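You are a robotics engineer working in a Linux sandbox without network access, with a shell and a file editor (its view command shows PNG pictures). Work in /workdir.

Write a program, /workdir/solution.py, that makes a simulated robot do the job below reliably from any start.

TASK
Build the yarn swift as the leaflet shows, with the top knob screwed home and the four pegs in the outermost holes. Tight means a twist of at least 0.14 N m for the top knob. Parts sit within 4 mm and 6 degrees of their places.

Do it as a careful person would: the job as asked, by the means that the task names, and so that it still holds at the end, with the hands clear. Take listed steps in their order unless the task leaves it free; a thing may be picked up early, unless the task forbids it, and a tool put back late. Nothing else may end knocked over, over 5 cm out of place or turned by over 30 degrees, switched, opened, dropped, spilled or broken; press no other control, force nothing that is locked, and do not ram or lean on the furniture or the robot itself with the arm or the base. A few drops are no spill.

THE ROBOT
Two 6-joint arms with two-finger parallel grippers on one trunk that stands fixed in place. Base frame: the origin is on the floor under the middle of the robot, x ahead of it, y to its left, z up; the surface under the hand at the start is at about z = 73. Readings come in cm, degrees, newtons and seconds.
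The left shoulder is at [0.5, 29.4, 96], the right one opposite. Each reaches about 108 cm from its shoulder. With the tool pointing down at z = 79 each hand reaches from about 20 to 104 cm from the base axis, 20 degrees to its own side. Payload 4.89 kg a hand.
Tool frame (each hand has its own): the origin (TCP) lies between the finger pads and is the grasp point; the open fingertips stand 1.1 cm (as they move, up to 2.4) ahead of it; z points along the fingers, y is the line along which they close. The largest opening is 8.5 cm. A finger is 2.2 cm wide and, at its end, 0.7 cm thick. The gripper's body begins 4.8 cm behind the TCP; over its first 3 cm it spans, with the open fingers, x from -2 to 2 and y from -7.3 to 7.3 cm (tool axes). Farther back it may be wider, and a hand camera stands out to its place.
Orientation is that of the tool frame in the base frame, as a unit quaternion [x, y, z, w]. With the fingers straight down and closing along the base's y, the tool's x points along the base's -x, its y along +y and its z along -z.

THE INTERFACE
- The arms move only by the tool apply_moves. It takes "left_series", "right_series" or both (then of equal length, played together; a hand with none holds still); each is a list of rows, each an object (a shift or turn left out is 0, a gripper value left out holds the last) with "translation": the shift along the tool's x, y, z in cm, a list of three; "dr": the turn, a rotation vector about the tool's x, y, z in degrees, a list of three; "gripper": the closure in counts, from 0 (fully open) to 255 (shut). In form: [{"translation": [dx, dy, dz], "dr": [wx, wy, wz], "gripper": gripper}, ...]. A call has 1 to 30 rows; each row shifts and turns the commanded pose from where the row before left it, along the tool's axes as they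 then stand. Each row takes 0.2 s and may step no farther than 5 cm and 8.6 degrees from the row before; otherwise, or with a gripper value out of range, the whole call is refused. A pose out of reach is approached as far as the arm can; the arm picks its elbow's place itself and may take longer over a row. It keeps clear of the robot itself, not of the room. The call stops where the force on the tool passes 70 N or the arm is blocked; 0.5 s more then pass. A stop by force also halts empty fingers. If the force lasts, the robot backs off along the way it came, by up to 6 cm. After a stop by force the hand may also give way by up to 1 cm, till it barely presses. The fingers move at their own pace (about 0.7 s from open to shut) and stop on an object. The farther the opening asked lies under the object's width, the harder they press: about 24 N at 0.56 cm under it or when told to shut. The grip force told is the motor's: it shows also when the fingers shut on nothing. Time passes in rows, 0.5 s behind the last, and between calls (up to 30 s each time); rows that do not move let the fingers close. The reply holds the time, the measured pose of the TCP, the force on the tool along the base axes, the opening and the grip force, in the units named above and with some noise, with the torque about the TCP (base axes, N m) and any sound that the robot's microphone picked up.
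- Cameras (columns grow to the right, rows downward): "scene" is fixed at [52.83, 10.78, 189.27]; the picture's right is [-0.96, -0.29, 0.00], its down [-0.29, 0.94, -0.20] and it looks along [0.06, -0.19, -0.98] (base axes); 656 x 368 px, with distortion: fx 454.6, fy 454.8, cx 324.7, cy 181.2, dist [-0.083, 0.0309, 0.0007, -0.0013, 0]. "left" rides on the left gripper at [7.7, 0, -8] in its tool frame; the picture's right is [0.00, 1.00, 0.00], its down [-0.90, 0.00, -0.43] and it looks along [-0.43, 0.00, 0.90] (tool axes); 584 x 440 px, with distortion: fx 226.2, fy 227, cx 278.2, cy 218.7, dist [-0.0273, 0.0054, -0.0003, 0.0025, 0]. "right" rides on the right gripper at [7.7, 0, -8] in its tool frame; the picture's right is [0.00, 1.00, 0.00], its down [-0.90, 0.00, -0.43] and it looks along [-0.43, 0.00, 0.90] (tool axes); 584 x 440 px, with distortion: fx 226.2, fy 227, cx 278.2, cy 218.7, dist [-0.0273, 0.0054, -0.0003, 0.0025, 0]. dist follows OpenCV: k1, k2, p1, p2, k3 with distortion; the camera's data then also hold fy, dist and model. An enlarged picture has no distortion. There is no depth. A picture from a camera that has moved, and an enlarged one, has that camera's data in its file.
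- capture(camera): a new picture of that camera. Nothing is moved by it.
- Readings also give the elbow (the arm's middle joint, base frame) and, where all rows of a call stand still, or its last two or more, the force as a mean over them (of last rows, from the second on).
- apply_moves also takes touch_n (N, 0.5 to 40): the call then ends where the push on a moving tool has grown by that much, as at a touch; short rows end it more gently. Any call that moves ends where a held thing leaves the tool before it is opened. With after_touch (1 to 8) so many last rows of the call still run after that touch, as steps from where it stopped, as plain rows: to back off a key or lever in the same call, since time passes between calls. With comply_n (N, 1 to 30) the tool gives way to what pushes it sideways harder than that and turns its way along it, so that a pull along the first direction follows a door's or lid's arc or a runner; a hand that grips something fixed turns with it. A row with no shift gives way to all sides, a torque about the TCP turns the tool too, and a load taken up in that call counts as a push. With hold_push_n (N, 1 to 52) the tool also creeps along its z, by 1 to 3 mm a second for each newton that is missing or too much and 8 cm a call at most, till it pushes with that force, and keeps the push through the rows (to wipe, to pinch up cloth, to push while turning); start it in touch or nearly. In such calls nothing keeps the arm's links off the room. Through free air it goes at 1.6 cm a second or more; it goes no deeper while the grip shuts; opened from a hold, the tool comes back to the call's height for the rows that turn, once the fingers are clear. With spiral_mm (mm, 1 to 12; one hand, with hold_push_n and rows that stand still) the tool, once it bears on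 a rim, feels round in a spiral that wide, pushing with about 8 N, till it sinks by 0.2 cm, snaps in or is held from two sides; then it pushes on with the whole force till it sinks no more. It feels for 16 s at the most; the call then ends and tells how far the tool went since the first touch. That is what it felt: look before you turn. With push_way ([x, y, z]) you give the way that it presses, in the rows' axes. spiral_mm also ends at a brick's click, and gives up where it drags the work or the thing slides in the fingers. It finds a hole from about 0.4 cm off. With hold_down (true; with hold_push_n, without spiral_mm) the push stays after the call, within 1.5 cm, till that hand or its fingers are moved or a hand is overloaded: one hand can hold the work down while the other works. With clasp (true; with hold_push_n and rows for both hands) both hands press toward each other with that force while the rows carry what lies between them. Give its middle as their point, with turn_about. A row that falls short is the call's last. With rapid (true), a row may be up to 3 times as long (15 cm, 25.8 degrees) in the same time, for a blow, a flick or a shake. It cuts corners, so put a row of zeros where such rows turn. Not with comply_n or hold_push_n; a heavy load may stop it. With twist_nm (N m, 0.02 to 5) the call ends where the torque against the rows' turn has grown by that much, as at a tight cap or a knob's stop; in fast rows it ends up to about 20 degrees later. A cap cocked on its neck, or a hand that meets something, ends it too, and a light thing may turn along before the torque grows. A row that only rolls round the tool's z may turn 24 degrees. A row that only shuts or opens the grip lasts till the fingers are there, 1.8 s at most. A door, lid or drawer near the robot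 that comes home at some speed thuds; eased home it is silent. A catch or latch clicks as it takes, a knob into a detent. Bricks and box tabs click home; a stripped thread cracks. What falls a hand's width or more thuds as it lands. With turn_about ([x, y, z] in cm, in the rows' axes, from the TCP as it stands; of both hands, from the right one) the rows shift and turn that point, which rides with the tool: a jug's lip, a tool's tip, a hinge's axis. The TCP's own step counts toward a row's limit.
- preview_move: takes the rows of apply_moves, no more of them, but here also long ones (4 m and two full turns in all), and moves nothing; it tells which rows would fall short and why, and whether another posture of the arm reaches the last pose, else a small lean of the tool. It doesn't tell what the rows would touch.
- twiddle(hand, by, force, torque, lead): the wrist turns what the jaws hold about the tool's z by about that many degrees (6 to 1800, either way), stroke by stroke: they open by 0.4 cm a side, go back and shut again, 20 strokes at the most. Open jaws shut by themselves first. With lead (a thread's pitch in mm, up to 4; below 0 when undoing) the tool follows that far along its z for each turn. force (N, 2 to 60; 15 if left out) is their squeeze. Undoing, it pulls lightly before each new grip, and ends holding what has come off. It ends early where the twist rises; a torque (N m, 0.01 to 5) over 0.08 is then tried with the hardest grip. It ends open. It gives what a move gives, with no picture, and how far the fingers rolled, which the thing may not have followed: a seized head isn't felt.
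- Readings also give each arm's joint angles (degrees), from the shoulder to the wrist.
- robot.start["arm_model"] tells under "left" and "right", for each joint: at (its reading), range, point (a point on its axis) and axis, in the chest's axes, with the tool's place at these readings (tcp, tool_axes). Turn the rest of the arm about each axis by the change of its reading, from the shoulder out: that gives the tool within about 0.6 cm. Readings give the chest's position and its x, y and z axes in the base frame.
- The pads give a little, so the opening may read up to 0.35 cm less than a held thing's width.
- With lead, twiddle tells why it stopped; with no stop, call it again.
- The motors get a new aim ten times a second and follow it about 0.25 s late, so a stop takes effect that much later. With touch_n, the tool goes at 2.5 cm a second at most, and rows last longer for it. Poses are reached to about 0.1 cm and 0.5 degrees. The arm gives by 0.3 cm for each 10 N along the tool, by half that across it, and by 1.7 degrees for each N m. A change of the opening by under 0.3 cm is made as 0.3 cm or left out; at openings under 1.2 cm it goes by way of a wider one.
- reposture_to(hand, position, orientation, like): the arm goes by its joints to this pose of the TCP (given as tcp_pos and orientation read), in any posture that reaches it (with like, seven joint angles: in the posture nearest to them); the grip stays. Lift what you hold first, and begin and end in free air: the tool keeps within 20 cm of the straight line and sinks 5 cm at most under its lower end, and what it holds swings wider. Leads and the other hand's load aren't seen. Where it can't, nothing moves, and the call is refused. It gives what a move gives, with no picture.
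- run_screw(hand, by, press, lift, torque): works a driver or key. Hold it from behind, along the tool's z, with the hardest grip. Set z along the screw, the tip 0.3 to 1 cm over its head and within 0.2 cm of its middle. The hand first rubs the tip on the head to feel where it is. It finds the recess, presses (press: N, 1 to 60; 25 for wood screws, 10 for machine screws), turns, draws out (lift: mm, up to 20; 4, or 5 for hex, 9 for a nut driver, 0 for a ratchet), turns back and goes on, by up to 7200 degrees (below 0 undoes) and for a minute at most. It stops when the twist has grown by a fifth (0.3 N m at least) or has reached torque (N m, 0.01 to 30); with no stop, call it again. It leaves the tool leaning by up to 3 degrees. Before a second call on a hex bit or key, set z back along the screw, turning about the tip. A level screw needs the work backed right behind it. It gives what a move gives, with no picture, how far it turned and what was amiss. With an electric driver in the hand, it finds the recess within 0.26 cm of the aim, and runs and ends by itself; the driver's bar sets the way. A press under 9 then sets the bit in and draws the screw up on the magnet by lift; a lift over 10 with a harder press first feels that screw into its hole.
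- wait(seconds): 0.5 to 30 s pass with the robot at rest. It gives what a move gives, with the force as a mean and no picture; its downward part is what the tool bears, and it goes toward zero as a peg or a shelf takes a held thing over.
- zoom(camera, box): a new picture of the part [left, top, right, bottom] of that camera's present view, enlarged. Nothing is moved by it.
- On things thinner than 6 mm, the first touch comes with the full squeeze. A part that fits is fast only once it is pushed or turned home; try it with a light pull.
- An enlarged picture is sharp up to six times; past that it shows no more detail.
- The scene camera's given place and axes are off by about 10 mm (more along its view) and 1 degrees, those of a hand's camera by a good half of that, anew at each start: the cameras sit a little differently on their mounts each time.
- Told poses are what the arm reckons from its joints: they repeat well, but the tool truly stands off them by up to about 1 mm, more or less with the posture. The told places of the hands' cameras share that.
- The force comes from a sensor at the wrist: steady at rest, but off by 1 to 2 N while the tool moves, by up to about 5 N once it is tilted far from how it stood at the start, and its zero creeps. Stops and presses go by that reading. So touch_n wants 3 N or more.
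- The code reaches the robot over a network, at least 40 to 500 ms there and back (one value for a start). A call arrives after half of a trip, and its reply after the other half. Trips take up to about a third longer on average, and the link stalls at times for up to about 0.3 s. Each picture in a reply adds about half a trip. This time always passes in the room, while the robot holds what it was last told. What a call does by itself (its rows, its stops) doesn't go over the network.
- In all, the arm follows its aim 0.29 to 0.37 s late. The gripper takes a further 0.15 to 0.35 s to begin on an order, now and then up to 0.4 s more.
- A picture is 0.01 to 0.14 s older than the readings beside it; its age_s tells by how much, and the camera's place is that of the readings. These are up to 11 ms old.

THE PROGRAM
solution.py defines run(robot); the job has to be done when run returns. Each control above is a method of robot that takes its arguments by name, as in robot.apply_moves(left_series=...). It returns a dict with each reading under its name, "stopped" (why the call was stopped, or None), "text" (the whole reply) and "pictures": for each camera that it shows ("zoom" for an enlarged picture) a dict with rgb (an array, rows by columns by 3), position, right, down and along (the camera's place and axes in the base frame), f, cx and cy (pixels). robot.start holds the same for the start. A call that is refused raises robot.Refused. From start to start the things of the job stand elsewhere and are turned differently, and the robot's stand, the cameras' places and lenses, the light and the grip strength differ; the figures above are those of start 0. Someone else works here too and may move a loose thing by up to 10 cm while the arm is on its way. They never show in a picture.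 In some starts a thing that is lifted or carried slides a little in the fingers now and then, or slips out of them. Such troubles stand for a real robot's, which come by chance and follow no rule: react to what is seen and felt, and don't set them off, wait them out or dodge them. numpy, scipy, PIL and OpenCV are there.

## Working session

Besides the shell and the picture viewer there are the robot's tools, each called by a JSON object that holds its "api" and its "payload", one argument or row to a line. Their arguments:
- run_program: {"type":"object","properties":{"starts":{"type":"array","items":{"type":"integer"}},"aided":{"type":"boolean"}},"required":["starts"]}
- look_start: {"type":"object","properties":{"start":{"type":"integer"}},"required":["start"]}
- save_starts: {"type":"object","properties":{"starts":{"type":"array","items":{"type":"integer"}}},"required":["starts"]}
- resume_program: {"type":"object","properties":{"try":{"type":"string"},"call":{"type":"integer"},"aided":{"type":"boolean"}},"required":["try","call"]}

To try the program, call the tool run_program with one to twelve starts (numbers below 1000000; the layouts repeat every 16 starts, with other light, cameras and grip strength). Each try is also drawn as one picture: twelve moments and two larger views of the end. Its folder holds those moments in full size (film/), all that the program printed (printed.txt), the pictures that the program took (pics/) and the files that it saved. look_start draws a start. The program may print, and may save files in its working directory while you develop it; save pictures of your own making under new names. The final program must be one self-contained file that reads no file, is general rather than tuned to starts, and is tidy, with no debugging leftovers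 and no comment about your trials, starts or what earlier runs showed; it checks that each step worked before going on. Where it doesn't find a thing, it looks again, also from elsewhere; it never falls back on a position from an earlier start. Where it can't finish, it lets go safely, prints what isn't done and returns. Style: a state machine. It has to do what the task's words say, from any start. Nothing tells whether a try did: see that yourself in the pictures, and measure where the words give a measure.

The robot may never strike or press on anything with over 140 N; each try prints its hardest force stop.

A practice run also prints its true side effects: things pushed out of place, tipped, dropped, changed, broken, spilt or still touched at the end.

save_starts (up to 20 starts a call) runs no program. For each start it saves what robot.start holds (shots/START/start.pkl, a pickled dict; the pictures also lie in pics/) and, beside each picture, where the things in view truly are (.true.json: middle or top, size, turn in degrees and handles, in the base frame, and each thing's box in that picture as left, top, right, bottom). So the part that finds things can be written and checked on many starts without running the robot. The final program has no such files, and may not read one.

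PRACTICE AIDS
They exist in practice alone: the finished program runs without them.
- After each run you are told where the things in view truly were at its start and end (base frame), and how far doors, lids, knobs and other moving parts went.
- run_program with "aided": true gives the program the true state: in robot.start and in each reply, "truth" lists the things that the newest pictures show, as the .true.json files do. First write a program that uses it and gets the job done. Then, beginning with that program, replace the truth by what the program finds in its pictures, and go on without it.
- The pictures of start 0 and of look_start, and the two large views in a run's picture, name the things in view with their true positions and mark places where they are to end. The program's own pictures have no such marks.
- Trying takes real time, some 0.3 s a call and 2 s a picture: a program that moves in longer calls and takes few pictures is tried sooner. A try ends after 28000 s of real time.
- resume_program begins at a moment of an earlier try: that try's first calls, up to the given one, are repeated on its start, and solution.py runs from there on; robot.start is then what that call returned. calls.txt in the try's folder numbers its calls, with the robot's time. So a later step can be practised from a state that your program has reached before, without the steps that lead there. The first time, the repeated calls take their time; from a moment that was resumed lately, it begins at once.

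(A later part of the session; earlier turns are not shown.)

```bash
cd /workdir && cat src/g_build.py
```

```text
# ---------------------------------------------------------------- the job

class State(Enum):
    SURVEY = "survey"
    CHOOSE = "choose"
    SEARCH = "search"
    SITE = "site"
    PICK = "pick"
    SET_ASIDE = "set_aside"
    TURN_OVER = "turn_over"
    SWING = "swing"
    PLACE = "place"
    CHECK = "check"
    TIGHTEN = "tighten"
    PRESS = "press"
    RECOVER = "recover"
    FINISH = "finish"
    DONE = "done"


class Builder:
    """The state machine; each state is the method of its name and returns the next state."""

    PATIENCE = 10
    KNOB_TORQUE, THREAD_PITCH_MM = 0.2, 1.0
    HARDEST_PUSH = 40.0

    def __init__(self, robot):
        self.bench = Bench(robot)
        self.foot = self.bench.foot
        self.part, self.hand = self.foot, None
        self.setbacks = Counter()
        self.stumbles = 0
        self.push, self.angle, self.chosen_site = 18.0, 0.0, None

    def run(self):
        state = State.SURVEY
        while state is not State.DONE:
            try:
                state = getattr(self, state.value)()
            except Setback as setback:
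                print(f"Setback in {state.value}: {setback}.")
                self.setbacks[self.part] += 1
                self.stumbles += 1
                state = State.RECOVER
            if state is not State.DONE and self.setbacks[self.part] >= self.PATIENCE:
                state = State.FINISH

    def survey(self):
        bench = self.bench
        bench.take_overview()
        for hand in bench.hands:
            hand.rise(max(hand.rest[2, 3] - hand.pose[2, 3], 0))
            hand.move(hand.rest, 4.0)
        bench.take_overview()
        bench.map_room()
        for hand in bench.hands:
            if not hand.calibrated:
                bench.calibrate(hand)
        bench.search()
        return State.CHOOSE

    def choose(self):
        """Goes on with the first step of the leaflet that isn't done."""
        for part in self.bench.parts:
            self.part = part
            if part.pose is None:
                return State.SEARCH
            if not part.placed:
                return State.SITE if part is self.foot else State.PLACE if part is self.held() else State.PICK
            if part.shape is KNOB and not part.fast:
                return State.TIGHTEN
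            if part.shape is PEG and not part.fast and all(peg.placed for peg in self.pair()):
                return self.once_square(12, State.PRESS)
        return self.once_square(3, State.FINISH)

    def once_square(self, tolerance, state):
        """A state, unless the arms have first to be turned back to where the leaflet shows them."""
        self.angle = -self.bench.drift()
        return State.SWING if abs(self.angle) > tolerance else state

    def held(self):
        return self.hand and self.hand.part

    def pair(self):
        return [part for part in self.bench.parts if part.shape is PEG and part.base is self.part.base]

    def search(self):
        """Looks for a missing part; one that was lost over its place is first sought there."""
        bench, part = self.bench, self.part
        if part.base and part.last_pose is not None and norm((part.last_pose - part.goal())[:2, 3]) < 4:
            with suppress(Setback):
                bench.inspect(bench.nearest_hand(part.last_pose[:3, 3]), part)
        bench.search()
        if part.pose is None:
            raise Setback(f"the {part.name} was not found")
        if part is self.foot and self.chosen_site is not None:
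            part.placed = gap(part.pose, self.chosen_site) < 3
        elif self.foot.placed and part.seated():
            self.hand = bench.nearest_hand(part.middle)
            return State.CHECK
        return State.CHOOSE

    def site(self):
        """Leaves the foot where it is if the swift has room there, else shifts it."""
        bench, foot = self.bench, self.foot
        hand = self.hand if self.held() else bench.nearest_hand(foot.middle)
        bench.map_bare_table(hand)
        views = bench.look_at(hand, FOOT, foot.pose)
        bench.refit(foot, views)
        site = bench.best_site()
        if gap(site, foot.pose) > 1 or abs(wrap(heading(site) - heading(foot.pose))) > 2:
            if self.held():
                return State.SET_ASIDE
            grasp = bench.grasp(foot, site[None], [hand])
            if grasp.hand:
                self.hand = hand
                bench.take(grasp, views)
                start, end = hand.pose, site @ inv(hand.hold)
                hand.rise(0.3)
                hand.play(hand.rows(hand.path(hand.pose, shift(z=0.3) @ end, 0.5)), touch_n=10)
                hand.feel(frame((*hand.pose[:2, 3], start[2, 3] - 0.1), hand.pose[:3, :3]), 0.2)
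                foot.pose = levelled(foot.pose)
                hand.let_go()
                bench.refit(foot, bench.look_at(hand, FOOT, foot.pose))
        foot.placed, self.chosen_site = True, foot.pose
        print("The foot stands ready.")
        return State.CHOOSE

    def plan_pick(self, part):
        """A grasp that brings a part to its place or else to the table, and the state to follow.

        If the arms of the swift are in the way, that is the state that turns them.
        """
        bench = self.bench
        aims = ((bench.carrying_grasp, State.PLACE), (bench.shifting_grasp, State.SET_ASIDE))
        for (planner, state), self.angle in product(aims, bench.swings()):
            with bench.supposing(self.angle):
                grasp = planner(part)
            if grasp.hand:
                return grasp, State.SWING if self.angle else state
        return Grasp(part), None

    def pick(self):
        bench, part = self.bench, self.part
        if part.shape is PEG:
            bench.allot_pegs()
        hand = self.plan_pick(part)[0].hand or bench.nearest_hand(part.middle)
        views = bench.look_at(hand, part.shape, part.pose)
        bench.refit(part, views)
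        grasp, state = self.plan_pick(part)
        if state is None:
            raise Setback(f"no hand can take the {part.name}")
        if state is State.SWING:
            return state
        self.hand = hand = grasp.hand
        bench.take(grasp, views)
        if part.shape is PEG and lean(part.pose) < 10 and part.pose[2, 3] < TABLE + 2:
            bench.fixtures.append((COLLAR, levelled(part.pose)))
        hand.rise(4.0, 0.7)
        bench.refit_hold(hand, bench.views_of_work(hand))
        self.stumbles = 0
        return state

    def set_aside(self):
        """Puts the held part down, to take it afresh from there."""
        bench, hand = self.bench, self.hand
        self.setbacks[hand.part] += 1
        self.stumbles = 0
        tool = bench.setting_down(hand)
        bench.go(hand, shift(z=3) @ tool)
        hand.feel(shift(z=-1) @ tool, 0.3)
        hand.let_go()
        return State.CHOOSE

    def turn_over(self):
        """Passes a bar that had rolled over to the other hand, a quarter turn nearer upright."""
        bench, giver, part = self.bench, self.hand, self.part
        taker = bench.other(giver)
        tool, form, hold = bench.meeting(giver)
        bench.park(taker)
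        bench.go(giver, tool)
        bench.refit_hold(giver, bench.views_of_work(giver))
        tool = part.pose @ part.shape.roll @ inv(hold @ form.roll)
        taker.grip(form.width + 2)
        bench.go(taker, above(tool, 5))
        taker.settle(above(tool, 3.5))
        if taker.feel(tool) or not taker.close_on(form):
            taker.move(above(tool, 5))
            raise Setback(f"the {taker.side} hand missed the {part.name}")
        giver.let_go()
        part.shape, taker.part, taker.hold, self.hand = form, part, hold, taker
        taker.track_part()
        bench.park(giver)
        bench.refit_hold(taker, bench.views_of_work(taker))
        return State.CHOOSE

    def swing(self):
        """Turns the arms on the axle by the angle that is wanted, or by a part of it."""
        bench, angle = self.bench, np.clip(self.angle, -45, 45)
        self.setbacks[self.part] += 1
        grasp = min((bench.grasp(arm, bench.about_axle([angle]) @ arm.pose, offsets=(9.0, 12.0))
                     for arm in bench.parts if arm.placed and arm.shape in ARMS),
                    key=lambda each: each.cost)
        if not grasp.hand:
            raise Setback("no hand can turn the arms")
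        hand, arm = grasp.hand, grasp.part
        views = bench.look_at(hand, arm.shape, arm.pose)
        bench.refit(arm, views)
        bench.take(grasp, views)
        with bench.supposing(0):
            hand.follow(bench.about_axle(np.linspace(0, angle, int(abs(angle) / 2) + 2)) @ hand.pose)
        bench.put(arm, hand.pose @ hand.hold)
        hand.let_go()
        views = bench.look_at(hand, arm.shape, arm.pose)
        bench.refit(self.foot, views)
        bench.refit(arm, views)
        return State.CHOOSE

    def align(self, height, tolerance):
        """Brings the held part to hang so many cm over where it enters its base."""
        bench, hand = self.bench, self.hand
        part = hand.part
        for _ in range(4):
            views = bench.views_of_work(hand)
            bench.refit_hold(hand, views)
            bench.refit(part.base, views)
            goal = shift(z=part.entry + height) @ spun_like(part.shape, part.goal(), part.pose)
            error = inv(goal) @ part.pose
            askew = max(lean(error), abs(heading(error)))
            if norm(error[:2, 3]) < tolerance and abs(error[2, 3]) < 0.4 and askew < 12 * tolerance:
                break
            if error[2, 3] < -height:
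                hand.rise(-error[2, 3])
            hand.move(goal @ inv(hand.hold), 1.0)

    def lower(self):
        """Slides the held part down the axle and tells whether it is far enough to let go."""
        hand = self.hand
        part = hand.part
        seat = part.level_goal()[2, 3]
        seated = shift(z=seat - part.pose[2, 3]) @ hand.pose
        allowed = {KNOB: 0.85, WASHER: 0.6}.get(part.shape, 0.3)
        for force in (5.0, 9.0, 14.0):
            hand.feel(shift(z=-0.05 * force) @ seated, 0.3, force)
            if part.pose[2, 3] - seat < allowed:
                return True
        return part.pose[2, 3] - seat < 0.7

    def stick(self):
        """Starts the held peg in its hole and tells whether it sticks there.

        The arm rocks down under the push; it follows the peg back up only if that is in.
        """
        bench, hand = self.bench, self.hand
        peg = hand.part
        rim = shift(z=peg.level_goal()[2, 3] + TENON - peg.pose[2, 3]) @ hand.pose
        hand.feel(shift(z=-1.8) @ rim, 0.25, 3.5)
        hand.move(shift(z=0.25) @ rim, 0.4)
        views = bench.views_of_work(hand)
        bench.refit(peg.base, views)
        bench.refit_hold(hand, views)
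        tip = apply(inv(peg.base.pose @ peg.seat), peg.pose[:3, 3])
        if norm(tip[:2]) > 0.3 or tip[2] > TENON + 0.05:
            return False
        hand.move(shift(z=max(tip[2] - TENON, -0.7)) @ rim, 0.4)
        return True

    def place(self):
        """Sets the held part on its base. The other hand watches a peg that is awkward to see."""
        bench, hand, part = self.bench, self.hand, self.part
        if part.shape.quarters:
            return State.TURN_OVER
        tool, _ = bench.placing(hand, part, hand.hold, part.goal() @ spins(part.shape))
        if tool is None or (part.shape is KNOB and slant(tool) > 4):
            return State.SET_ASIDE
        bench.make_way(hand)
        bench.go(hand, shift(z=part.entry + 3) @ tool)
        if part.shape is PEG and (slant(tool) > 32 or self.setbacks[part]):
            with suppress(Setback):
                next(bench.tour(bench.other(hand), part.pose[:3, 3] - 1.5 * UP, 26, [50]))
        self.align(3, 0.25)
        self.align(0.7, 0.07)
        if not (self.stick() if part.shape is PEG else self.lower()):
            hand.rise(part.goal()[2, 3] + part.entry + 3 - part.pose[2, 3], 0.7)
            raise Setback(f"the {part.name} did not go home")
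        if part.shape is KNOB:
            self.twiddle(hand, 540)
            hand.rise(4.0, 1.0)
        else:
            hand.let_go()
        return State.CHECK

    def check(self):
        part = self.part
        self.bench.inspect(self.hand, part)
        if not part.seated():
            raise Setback(f"the {part.name} is not in its place")
        part.placed = True
        print(f"The {part.name} is on.")
        return State.CHOOSE

    def twiddle(self, hand, angle):
        """Screws the knob on and tells whether it has reached its torque. The hand ends open."""
        hand.part = None
        reply = self.bench.link.call("twiddle", hand=hand.side, by=angle, force=15,
                                     torque=self.KNOB_TORQUE, lead=self.THREAD_PITCH_MM)
        return "rose to the torque" in (reply["stopped"] or "")

    def plan_tighten(self):
        """A grasp for the knob and, if the other hand has room, one that steadies a foot."""
        bench, knob, plans = self.bench, self.part, []
        for hand in bench.hands:
            grasp = bench.grasp(knob, hands=[hand], square=True)
            for bar in bench.parts[:2] if grasp.hand else ():
                plans.append((grasp, bench.grasp(bar, hands=[bench.other(hand)], offsets=(9.5, 11.0),
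                                                 other_tool=grasp.tool, also=[(SWEEP, knob.pose)])))
        if not plans:
            raise Setback("no hand reaches the knob")
        return min(plans, key=lambda plan: plan[0].cost + min(plan[1].cost, 100))

    def tighten(self):
        """Screws the knob home while the other hand keeps the feet from turning along."""
        bench, knob = self.bench, self.part
        grasp, steady = self.plan_tighten()
        hand, helper = grasp.hand, steady.hand
        knob_views = bench.look_at(hand, KNOB, knob.pose)
        if helper:
            bench.take(steady, bench.look_at(helper, steady.part.shape, steady.part.pose))
        bench.take(grasp, knob_views)
        tight = any(self.twiddle(hand, 720) for _ in range(5))
        hand.rise(4.0, 1.0)
        if helper:
            bench.park(hand)
            helper.let_go()
        bench.inspect(hand, knob)
        if knob.offset()[2, 3] > 0.25 or not tight:
            raise Setback("the knob is not home")
        knob.fast = True
        print("The knob is tight.")
        return State.CHOOSE

    def plan_press(self):
        """Grasps for the two pegs of an arm, one for each hand."""
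        bench, plans = self.bench, []
        for hand, (peg, mate) in product(bench.hands, permutations(self.pair())):
            first = bench.grasp(peg, hands=[hand])
            if first.hand:
                plans.append((first, bench.grasp(mate, hands=[bench.other(hand)], other_tool=first.tool)))
        plans = [plan for plan in plans if plan[1].hand]
        if not plans:
            raise Setback("the hands can't reach both pegs")
        return min(plans, key=lambda plan: plan[0].cost + plan[1].cost)

    def move_both(self, changes):
        """Moves both hands at once and returns the mean upward force on them."""
        hands = self.bench.hands
        series = {f"{hand.side}_series": hand.rows([change @ hand.pose]) + [{}] * 3
                  for hand, change in zip(hands, changes)}
        if self.bench.link.call("apply_moves", **series)["stopped"]:
            raise Setback("the hands were stopped at the pegs")
        return np.mean([hand.reading("contact_force")[2] for hand in hands])

    def push_home(self):
        """Pushes the two held pegs down, harder while they are short of their seats, and eases off."""
        hands, waist = self.bench.hands, PEG.waist * UP
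        ways = np.array([apply(hand.part.level_goal(), waist) - apply(hand.pose @ hand.hold, waist)
                         for hand in hands])
        seats = [hand.pose[2, 3] + way[2] for hand, way in zip(hands, ways)]
        rest = self.move_both([frame()] * 2)
        for step in range(24):
            force = self.move_both(frame(ways / 5) if step < 5 else [shift(z=-0.2)] * 2) - rest
            short = max(hand.pose[2, 3] - seat for hand, seat in zip(hands, seats))
            if force > (self.push if short < 0.3 else self.HARDEST_PUSH):
                break
        for _ in range(20):
            if force > 3:
                force = self.move_both([shift(z=0.2)] * 2) - rest

    def press(self):
        """Pushes an arm's two pegs home at once, so that each holds the arm against the other."""
        bench, plan = self.bench, self.plan_press()
        for grasp in plan:
            views = bench.look(grasp.hand, grasp.part.middle, (18, 8), 28)
            bench.refit(grasp.part.base, views)
            bench.refit(grasp.part, views)
            bench.take(grasp, views)
        self.push_home()
        for grasp in plan:
            grasp.hand.release()
        for grasp in plan:
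            grasp.hand.rise(5.0, 1.0)
        for grasp in plan[::-1]:
            bench.inspect(grasp.hand, grasp.part)
        if any(peg.offset()[2, 3] > 0.3 or lean(peg.offset()) > 4.5 for peg in self.pair()):
            self.push = min(self.push + 10, self.HARDEST_PUSH)
            raise Setback("a peg is not home")
        for peg in self.pair():
            peg.fast = True
        print(f"Both pegs of the {self.part.base.name} are home.")
        return State.CHOOSE

    def recover(self):
        """Lets go of what stands on its own, lifts the hands clear, and goes on."""
        for hand in self.bench.hands:
            if hand.part and (hand.part.placed or hand.part is self.foot):
                hand.let_go()
        if not all(hand.calibrated for hand in self.bench.hands):
            return State.SURVEY
        if self.held() and self.held().shape is not PEG and self.stumbles > 2:
            return State.SET_ASIDE
        return State.CHOOSE

    def finish(self):
        """Leaves both hands empty and clear, and tells what is done."""
        for hand in self.bench.hands:
            with suppress(Setback):
                if hand.part and not hand.part.placed:
                    self.hand = hand
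                    self.set_aside()
            with suppress(Setback):
                if hand.part and not hand.part.placed:
                    hand.feel(shift(z=TABLE - lowest(hand.part.shape, hand.part.pose)) @ hand.pose)
                if hand.part:
                    hand.let_go()
                self.bench.park(hand)
        undone = [part.name for part in self.bench.parts
                  if not part.placed or (part.shape in (KNOB, PEG) and not part.fast)]
        print("Not done: " + ", ".join(undone) + "." if undone else "The yarn swift is built.")
        return State.DONE


def run(robot):
    Builder(robot).run()
```

```bash
cd /workdir && cat src/e_plan.py
```

```text
# ---------------------------------------------------------------- the parts and the room

AIR = TABLE + 14.5
HANDS_APART = 14.0
CELLS = lattice(np.arange(0, 170), np.arange(-110, 160), [TABLE]).reshape(170, 270, 3)


@dataclass(eq=False)
class Part:
    """A part of the kit. It first meets its base entry cm above its seat there."""
    name: str
    shape: Shape
    base: "Part" = None
    seat: np.ndarray = None
    entry: float = 0.0
    pose: np.ndarray = None
    last_pose: np.ndarray = None
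    placed: bool = False
    fast: bool = False

    @property
    def middle(self):
        return apply(self.pose, self.shape.height / 2 * UP)

    def lose(self):
        if self.pose is not None:
            self.last_pose = self.pose
        self.shape, self.pose, self.placed = self.shape.upright, None, False

    def goal(self):
        """Its upright pose below the point where it enters the base as that stands now."""
        return levelled(self.base.pose @ self.seat @ shift(z=self.entry)) @ shift(z=-self.entry)

    def level_goal(self):
        """Its pose when the base, which may rock on the axle, lies level."""
        return levelled(self.base.pose) @ self.seat

    def offset(self):
        """Its pose relative to its seat."""
        return inv(spun_like(self.shape, self.base.pose @ self.seat, self.pose)) @ self.pose

    def seated(self):
        """Whether it sits in its place or, if it is the knob or a peg, has been started there."""
        if self.base is None or self.shape.quarters:
            return False
        raised, askew = {KNOB: (0.8, 8), PEG: (TENON, 15)}.get(self.shape, (0.25, 8))
        offset = self.offset()
        return (norm(offset[:2, 3]) < 0.3 and abs(offset[2, 3]) < raised
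                and lean(offset) < askew and abs(heading(offset)) < 6)


def kit():
    """The parts in the order of the leaflet; the pegs of one arm follow each other."""
    foot = Part("foot", FOOT)

    def on_axle(name, shape, height, yaw=0):
        return Part(name, shape, foot, level(height * UP, yaw), AXLE_TOP - height)

    lower = on_axle("lower arm", LOWER_ARM, 4.8, 45)
    upper = Part("upper arm", UPPER_ARM, lower, turn("z", 90), lower.entry)
    pegs = [Part(f"peg in the {arm.name}", PEG, arm, shift(x, 0, arm.shape.height - TENON), TENON)
            for arm in (lower, upper) for x in (PEG_CIRCLE, -PEG_CIRCLE)]
    return [foot, on_axle("cross foot", CROSS, 0, 90), on_axle("spacer", SPACER, 2.2),
            on_axle("washer", WASHER, 4.4), lower, upper, on_axle("knob", KNOB, 6.6), *pegs]


def spins(shape):
    """The turns about its axis that leave a shape as it was."""
    return turn("z", np.arange(0, 360, 180 if isinstance(shape, Bar) else 15))


def spokes(poses, radii, yaw):
    """For each pose, points at the radii along four spokes that begin at yaw."""
    return apply(poses, np.vstack(apply(turn("z", yaw + np.arange(0, 360, 90)), np.outer(radii, (1, 0, 0)))))


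def spun_like(shape, pose, other):
    """A pose, spun as far as its shape allows to match another."""
    angle = heading(inv(pose) @ other @ turn("z", 90)) - 90
    return pose @ turn("z", 180 * round(angle / 180) if isinstance(shape, Bar) else angle)


def squared(shape, hold):
    """A hold as the flat pads leave it: the part in their middle, with its y along theirs."""
    y = np.array([0.0, np.sign(hold[1, 1]) if isinstance(shape, Bar) else -1.0, 0.0])
    z = unit(hold[:3, 2] * [1, 0, 1])
    waist = apply(hold, shape.waist * UP) * [1, 0, 1]
    return frame(waist, np.column_stack([np.cross(y, z), y, z])) @ shift(z=-shape.waist)


def slant(tools):
    return 180 - lean(tools)


def grasps(shape, pose, offsets):
    """Tool poses that take a part, each with its pitch to the part and a cost for a poor hold.

    A bar is taken at one of the offsets from its middle, best with that under the camera.
    """
    if isinstance(shape, Bar):
        x, z, yaw, pitch = lattice(np.outer(offsets, (-1, 1)).ravel(), [shape.waist],
                                   (0, 180), np.arange(-40, 41, 10)).T
        costs = 0.5 * ((x < 0) != (yaw == 0)) + 0.5 * (np.abs(x) - min(offsets))
    else:
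        pose = spun_like(shape, pose, level((0, 0, 0), bearing(pose[:3, 2]) if lean(pose) > 5 else 0))
        x, z, yaw, pitch = lattice([0], shape.waists, np.arange(0, 360, 15), np.arange(-140, 141, 10)).T
        costs = 3.0 * (shape is PEG) * (pitch > 10)
        costs += np.where(z == shape.waist, 0, np.where(np.abs(pitch) < 40, np.inf, 0.7))
    tip = fingertip(shape.width)
    contacts = pose @ tool_pose(np.column_stack([x, 0 * x, z]), yaw, pitch)
    tools = contacts @ shift(z=shape.depth - tip)
    floor = lowest(shape, pose) + 0.2
    if shape is WASHER:
        floor -= 0.75 if floor > TABLE + 1.5 else 0.3
    tools[:, 2, 3] += np.maximum(floor - lowest(gripper(shape.width)[0], tools), 0)
    x, y, z = (inv(tools) @ contacts)[:, :3, 3].T
    fine = (np.abs(x) < 0.9) & (np.abs(y) < 0.3) & (z < tip - 0.25) & (slant(tools) < 56) & (costs < np.inf)
    return tools[fine], pitch[fine], (costs + (pitch / 50) ** 2)[fine]


def cheapest(bounds, cost):
    """The index and value of the least cost(index), which is never under bounds[index]."""
    best, least = None, np.inf
    for index in np.argsort(bounds):
        if bounds[index] >= least:
            break
        value = cost(index)
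        if value < least:
            best, least = index, value
    return best, least


@dataclass
class Grasp:
    """A way to take a part, planned for the pose that it had then; without a hand, there is none."""
    part: Part
    hand: Hand = None
    tool: np.ndarray = None
    opening: float = 0.0
    cost: float = np.inf
    pose: np.ndarray = None

    def aim(self):
        """The tool's pose for the part as it lies now."""
        shape = self.part.shape
        tool = spun_like(shape, self.part.pose, self.pose) @ inv(self.pose) @ self.tool
        return tool if isinstance(shape, Bar) else frame(tool[:3, 3], self.tool[:3, :3])


class Room:
    """What stands where, and the ways that the hands can take between it."""

    def __init__(self, robot):
        self.link = Link(robot)
        self.hands = [Hand(self.link, side) for side in ("left", "right")]
        self.parts = kit()
        self.foot, self.arm = self.parts[0], self.parts[4]
        self.fixtures = []
        self.table = self.area = self.bare = None

    def other(self, hand):
        return self.hands[hand is self.hands[0]]

    def nearest_hand(self, point):
        return min(self.hands, key=lambda hand: hand.span(point))

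    def things(self, *without):
        return self.fixtures + [(part.shape, part.pose) for part in self.parts
                                if part.pose is not None and part not in without
                                and not (part.placed and self.foot.pose is None)]

    def missing(self, shape=None):
        return [part for part in self.parts if part.pose is None and shape in (None, part.shape)]

    def loose(self):
        return [part for part in self.parts[1:] if part.pose is not None and not part.placed]

    def riders(self, part):
        """The placed parts that go along with the foot or, turning on the axle, with an arm."""
        if part is self.foot:
            return [each for each in self.parts[1:] if each.placed]
        if part.placed and part.shape in ARMS:
            return [each for each in self.parts
                    if each.placed and each is not part and each.shape in (*ARMS, PEG)]
        return []

    def put(self, part, pose):
        """Notes where a part is, and with it its riders."""
        before = part.last_pose if part.pose is None else part.pose
        if self.riders(part):
            pose = spun_like(part.shape, pose, before)
            change = levelled(pose) @ inv(levelled(before))
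            change[2, 3] = 0
            for rider in self.riders(part):
                rider.pose = change @ rider.pose
        part.pose = pose

    def clearance(self, points, *without):
        """How far points are from the known things; below zero inside one."""
        return np.min([shape.distance(apply(inv(pose), points))
                       for shape, pose in self.things(*without)], 0)

    def vacant(self, shape, poses, *without):
        """In which poses a thing would not be in the place of a known one."""
        return (self.clearance(apply(poses, shape.probes), *without) > 0).mean(-1) > 0.7

    def drift(self):
        """How far the arms are turned on the axle from where the leaflet shows them."""
        return wrap(heading(self.arm.pose) - heading(self.arm.level_goal()), 180)

    def about_axle(self, angle):
        centre = frame(self.foot.pose[:3, 3])
        return centre @ turn("z", angle) @ inv(centre)

    def swings(self):
        """Some angles by which the arms can be turned without meeting anything; the first is none."""
        yield 0
        things = self.things(self.foot, *self.riders(self.foot))
        for angle in (-self.drift(), 45, -45, 25, -25) if self.arm.placed else ():
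            sweep = self.about_axle(np.linspace(0, angle, 12))
            if abs(angle) > 10 and all(separation(part.shape, sweep @ part.pose, things).min() > 0.5
                                       for part in (self.arm, *self.riders(self.arm))):
                yield angle

    @contextmanager
    def supposing(self, swing):
        """Reckons for the while with the arms so turned, and afterwards with all as it was."""
        poses = [part.pose for part in self.parts]
        if swing:
            self.put(self.arm, self.about_axle(swing) @ self.arm.pose)
        yield
        for part, pose in zip(self.parts, poses):
            part.pose = pose

    def slack(self, hand, tools, opening, things, other_tool):
        """For each pose, the room to spare around the gripper and the arm."""
        fingers, body = gripper(opening)
        balls = hand.posture(tools).balls
        others = self.other(hand).posture(other_tool[None]).balls[0]
        between = norm(balls[:, :, None] - others, axis=-1) - BALL_RADII[:, None] - BALL_RADII
        links = [(shape.distance(apply(inv(pose), balls[:, 4:])) - shape.berth).min(1) - 7
                 for shape, pose in things]
        return np.min([separation(fingers, tools, things) - 0.1, separation(body, tools, things) - 0.2,
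                       lowest(body, tools) - TABLE - 1.7, balls[:, 4:, 2].min(1) - TABLE - 10,
                       between.min((1, 2)) - 1.5, *links], 0)

    def strain(self, hand, tools):
        """How awkward each pose is for the arm; endless where it can't be taken."""
        posture = hand.posture(tools)
        cost = ((slant(tools) / 30) ** 2 + (np.maximum(48 - posture.bend, 0) / 15) ** 2
                + (np.maximum(np.abs(posture.roll) - 130, 0) / 30) ** 2)
        return np.where(posture.possible(6) & (slant(tools) < 72), cost, np.inf)

    def crowding(self, hand, tool, opening, things, other_tool=None, margin=3):
        """A cost for too little room at a pose and on the way down to it."""
        tools = above(tool, (0, 1.5, 3.5, 6, 9))
        other_tool = self.other(hand).rest if other_tool is None else other_tool
        slack = self.slack(hand, tools, opening, things, other_tool).min()
        fine = slack > 0.05 * (margin - 3) and hand.posture(tools).possible(margin).all()
        return 2 * max(1.5 - slack, 0) ** 2 if fine else np.inf

    def placing(self, hand, part, hold, goals):
        """The best tool pose that sets a part so held at one of the goals, and its cost.

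        Before the part is in the hand, a margin allows for its sitting a little otherwise.
        """
        tools, things = goals @ inv(hold), self.things(part)
        opening, margin = part.shape.width + FINGER_PLAY, 0 if hand.part else 9
        strains = self.strain(hand, tools)
        if hand.part:
            strains += np.abs(wrap(heading(tools) - heading(hand.pose))) / 600
        else:
            strains[slant(tools) > 62] = np.inf
        index, cost = cheapest(strains, lambda k: strains[k] + self.crowding(
            hand, shift(z=0.7) @ tools[k], opening, things, margin=margin))
        return None if index is None else tools[index], cost

    def grasp(self, part, goals=None, hands=None, square=False, offsets=(4.4, 6.5, 9.0), other_tool=None, also=()):
        """The best way to take a part and, if there are goals, to bring it to one of them.

        With square, the tool has to point along the part's axis.
        """
        shape, things, best = part.shape, self.things(part) + list(also), Grasp(part)
        tools, pitches, costs = grasps(shape, part.pose, offsets)
        if len(tools) == 0:
            return best
        holds = np.array([squared(shape, hold) for hold in inv(tools) @ part.pose])
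        for hand, (play, surcharge) in product(hands or self.hands, ((1.6, 0.0), (0.9, 0.6), (0.5, 3.0))):
            opening = round(shape.width + play, 1)
            own = costs + surcharge + self.strain(hand, tools) + np.where(square & (pitches != 0), np.inf, 0)
            own += np.abs(hand.posture(tools).roll) / 600
            bounds = own.copy()
            if goals is not None:
                ends = (goals @ inv(holds)[:, None]).reshape(-1, 4, 4)
                bounds += self.strain(hand, ends).reshape(len(tools), -1).min(1)

            def cost(k):
                if separation(gripper(opening)[1], tools[k:k + 1], [(shape, part.pose)])[0] < 0.3:
                    return np.inf
                total = own[k] + self.crowding(hand, tools[k], opening, things, other_tool)
                if goals is not None and total < np.inf:
                    total += self.placing(hand, part, holds[k], goals)[1]
                return total

            index, total = cheapest(np.where(bounds < best.cost, bounds, np.inf), cost)
            if total < best.cost:
                best = Grasp(part, hand, tools[index], opening, total, part.pose)
        return best

    def carrying_grasp(self, part):
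        """The best way to take a part and bring it to its place, or a rolled bar to the other hand."""
        if part.shape.quarters:
            return self.grasp(part, offsets=(HANDS_APART / 2, 9.0))
        return self.grasp(part, part.goal() @ spins(part.shape), square=part.shape is KNOB)

    def shifting_grasp(self, part):
        """The best way to take a part and put it down elsewhere, upright if that can be done."""
        found = (self.grasp(part, places) for places in self.resting_places(part))
        return next((grasp for grasp in found if grasp.hand), Grasp(part))

    def meeting(self, giver):
        """How a rolled bar is passed to the other hand, which takes it a quarter turn nearer upright.

        Returns the giver's tool pose, the bar's form after the turn, and the taker's hold on that.
        """
        part, taker, things = giver.part, self.other(giver), self.things(giver.part)
        spots = CELLS[::8, ::8][self.inside(self.table, CELLS[::8, ::8]) > 8] + 21 * UP
        places, yaws = lattice(np.arange(len(spots)), np.arange(0, 360, 30)).T
        x = inv(giver.hold)[0, 3]
        x -= HANDS_APART * np.sign(x)
        plans = {}
        for way in {1: [-1], 2: [-1, 1], 3: [1]}[part.shape.quarters]:
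            form = rolled(part.shape.upright, (part.shape.quarters + way) % 4)
            hold = inv(tool_pose((x, 0, form.waist), 180 * (x > 0))
                       @ shift(z=form.depth - fingertip(form.width)))
            bars = level(spots[places.astype(int)], yaws) @ turn("x", 45 * way)
            gives, takes = bars @ inv(giver.hold), bars @ part.shape.roll @ inv(hold @ form.roll)
            own = self.strain(giver, gives) + self.strain(taker, takes)
            own += norm(bars[:, :3, 3] - part.middle, axis=1) / 30
            own[separation(part.shape, bars, things) < 4] = np.inf
            index, cost = cheapest(own, lambda k: (
                own[k] + self.crowding(giver, gives[k], giver.opening, things, takes[k], 9)
                + self.crowding(taker, takes[k], form.width + 2, things, gives[k], 9)))
            if index is not None:
                plans[cost] = gives[index], form, hold
        if not plans:
            raise Setback(f"there is no room to turn the {part.name} over")
        return plans[min(plans)]

    def allot_pegs(self):
        """Shares the loose pegs out among the free holes so that one hand reaches both with ease."""
        pegs = [part for part in self.loose() if part.shape is PEG]

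        def stretch(peg, pose):
            ends = np.array([peg.level_goal()[:3, 3], pose[:3, 3]])
            return max(min(hand.span(ends).max() for hand in self.hands) - 75, 0) ** 2

        poses = min(permutations([peg.pose for peg in pegs]), key=lambda order: sum(map(stretch, pegs, order)))
        for peg, pose in zip(pegs, poses):
            peg.pose = pose

    def route(self, hand, target, detours=(0, 15, 30)):
        """The lowest clear way to a pose: up, across and down; None if there is none.

        Where the straight way across is barred, it is bent toward the arm's base by a detour.
        """
        start, part, things = hand.pose, hand.part, self.things(hand.part)
        step, other_tool = 2.5 if part else 4.0, self.other(hand).pose
        floor = TABLE + 4.5 if part and not self.missing(PEG) else AIR - 0.3
        best, most = None, -0.2
        if self.slack(hand, target[None], hand.opening, things, other_tool)[0] < most:
            return None
        for detour, height in product(detours, np.arange(min(start[2, 3], target[2, 3]), 122, 2.5)):
            up, over = (shift(z=max(height - pose[2, 3], 0)) @ pose for pose in (start, target))
            across = np.array([up, *hand.path(up, over, step, detour)])
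            path = np.vstack([hand.path(start, up, step), across[1:], hand.path(over, target, step)])
            solids = [(shape, across) for shape in gripper(hand.opening)]
            solids += [(part.shape, across @ hand.hold)] if part else []
            if (min(lowest(*solid).min() for solid in solids) > floor
                    and hand.posture(path).possible(0).all()
                    and (not part or separation(*solids[-1], things).min() > 2.0)):
                slack = self.slack(hand, across, hand.opening, things, other_tool).min()
                if slack > most:
                    best, most = path, slack
                if most > 1.5:
                    break
        return best

    def go(self, hand, target):
        path = self.route(hand, target)
        if path is None:
            raise Setback(f"the {hand.side} hand has no clear way")
        hand.follow(path)
        if gap(hand.pose, target) > 1.5:
            raise Setback(f"the {hand.side} hand fell short")

    def park(self, hand):
        if gap(hand.pose, hand.rest) > 3:
            self.go(hand, hand.rest)

    def make_way(self, hand):
        """Parks the other hand unless it is holding something."""
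        if not self.other(hand).part:
            self.park(self.other(hand))

    def inside(self, area, points):
        """How far points lie inside an area of the table, which is given as a mask over CELLS."""
        depth = cv2.distanceTransform(area.astype(np.uint8), cv2.DIST_L2, 5)
        depth -= cv2.distanceTransform((~area).astype(np.uint8), cv2.DIST_L2, 5)
        index = np.clip(np.rint(points - CELLS[0, 0])[..., :2], 0, np.array(area.shape) - 1).astype(int)
        return depth[index[..., 0], index[..., 1]]

    def room_faults(self, feet):
        """For each pose of the foot, by how many cm in all the finished swift would lack room."""
        def lacking(needed, values):
            return np.maximum(needed - values.min(1), 0)

        faults = 2 * lacking(3.5, self.inside(self.bare, spokes(feet, np.arange(2, 12, 3), 0)))
        faults += 0.3 * lacking(1.5, self.inside(self.table, spokes(feet, [PEG_CIRCLE], 45)))
        arms = spokes(feet, np.arange(8, 22, 3), 45)[..., :2]
        later = [(part.shape, part.pose) for part in self.loose() if part.shape in (UPPER_ARM, KNOB, PEG)]
        for shape, pose in later + self.fixtures[:1]:
            outline = KDTree(apply(pose, shape.hull)[:, :2])
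            faults += lacking(5 if shape is UPPER_ARM else 8, outline.query(arms)[0])
        return faults

    def reach_faults(self, feet):
        """For each pose of the foot, by how many cm in all the hands would fall short of the work."""
        def beyond(limit, spans):
            return np.maximum(spans - limit, 0)

        holes = np.array([hand.span(spokes(feet, [PEG_CIRCLE], 45)) for hand in self.hands])
        holes = np.maximum(holes, 121 - holes)  # nearer than 27 is as bad as farther than 94
        axle = np.array([hand.span(feet[:, :3, 3]) for hand in self.hands])
        pairs = np.maximum(holes[0], np.roll(holes[1], 2, axis=1))
        faults = beyond(94, np.minimum(pairs[:, :2], pairs[:, 2:])).sum(1)
        for part in self.loose():
            limit = 96 if isinstance(part.shape, Bar) or part.shape is PEG else 85
            fetch = np.array([[hand.span(part.middle)] for hand in self.hands])
            bring = holes.max(2) if part.shape is PEG else axle
            faults += (0.5 * beyond(limit, bring) + beyond(limit + 5, fetch)).min(0)
        return faults

    def best_site(self):
        """The foot's pose if the swift can be built there, else a better one close by."""
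        now = levelled(self.foot.pose)
        moves = lattice(*[np.arange(-22, 23, 2)] * 2, np.arange(-25, 26, 5))
        feet = level(now[:3, 3] + moves * [1, 1, 0], heading(now) + moves[:, 2])
        effort = norm(moves * [1, 1, 0.3], axis=1)
        faults = self.room_faults(feet) + self.reach_faults(feet)
        return feet[np.argmin(faults + 1.0 * (effort > 0) + 0.1 * effort)]

    def resting_places(self, part):
        """Sets of poses in which a part can be put down: upright ones, then ones on its side."""
        shape, yaws = part.shape, turn("z", np.arange(0, 360, 30))
        sets = [] if shape is PEG else [yaws]
        if shape in (SPACER, KNOB, PEG):
            sets.append(np.vstack(yaws[:, None] @ lying(shape) @ turn("z", (0, 180))))
        return list(filter(len, (self.free_places(part, ways) for ways in sets)))

    def free_places(self, part, ways):
        """Poses in these stances on the bare table, the nearest to both arms first."""
        spots = CELLS[::4, ::4][self.bare[::4, ::4]]
        spots = spots[self.inside(self.bare, spots) > 4]
        spans = np.max([hand.span(spots) for hand in self.hands], 0)
        places = np.empty((0, 4, 4))
        for spot in spots[np.argsort(spans + 0.3 * norm(spots - part.middle, axis=1))]:
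            poses = frame(spot) @ ways
            poses = poses[self.inside(self.bare, apply(poses, part.shape.hull)).min(1) > 3]
            places = np.vstack([places, poses[separation(part.shape, poses, self.things(part)) > 4.9]])
            if len(places) > 5 * len(ways):
                break
        return places

    def setting_down(self, hand):
        """A tool pose that puts the held part down, if possible where it can be taken to its place."""
        part = hand.part

        def handy(pose):
            with self.supposing(0):
                part.pose = pose
                return part.base is None or self.carrying_grasp(part).hand

        sets = self.resting_places(part)
        best = [pose for places in sets[:1] for pose in islice(filter(handy, places), 12)]
        collars = [pose @ spin for shape, pose in self.fixtures for spin in spins(PEG)
                   if shape is COLLAR and part.shape is PEG]
        for goals in filter(len, (best, *sets, collars)):
            tool, _ = self.placing(hand, part, squared(part.shape, hand.hold), np.array(goals))
            if tool is not None:
                return tool
        raise Setback(f"the {part.name} can't be put down as it is held")
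```

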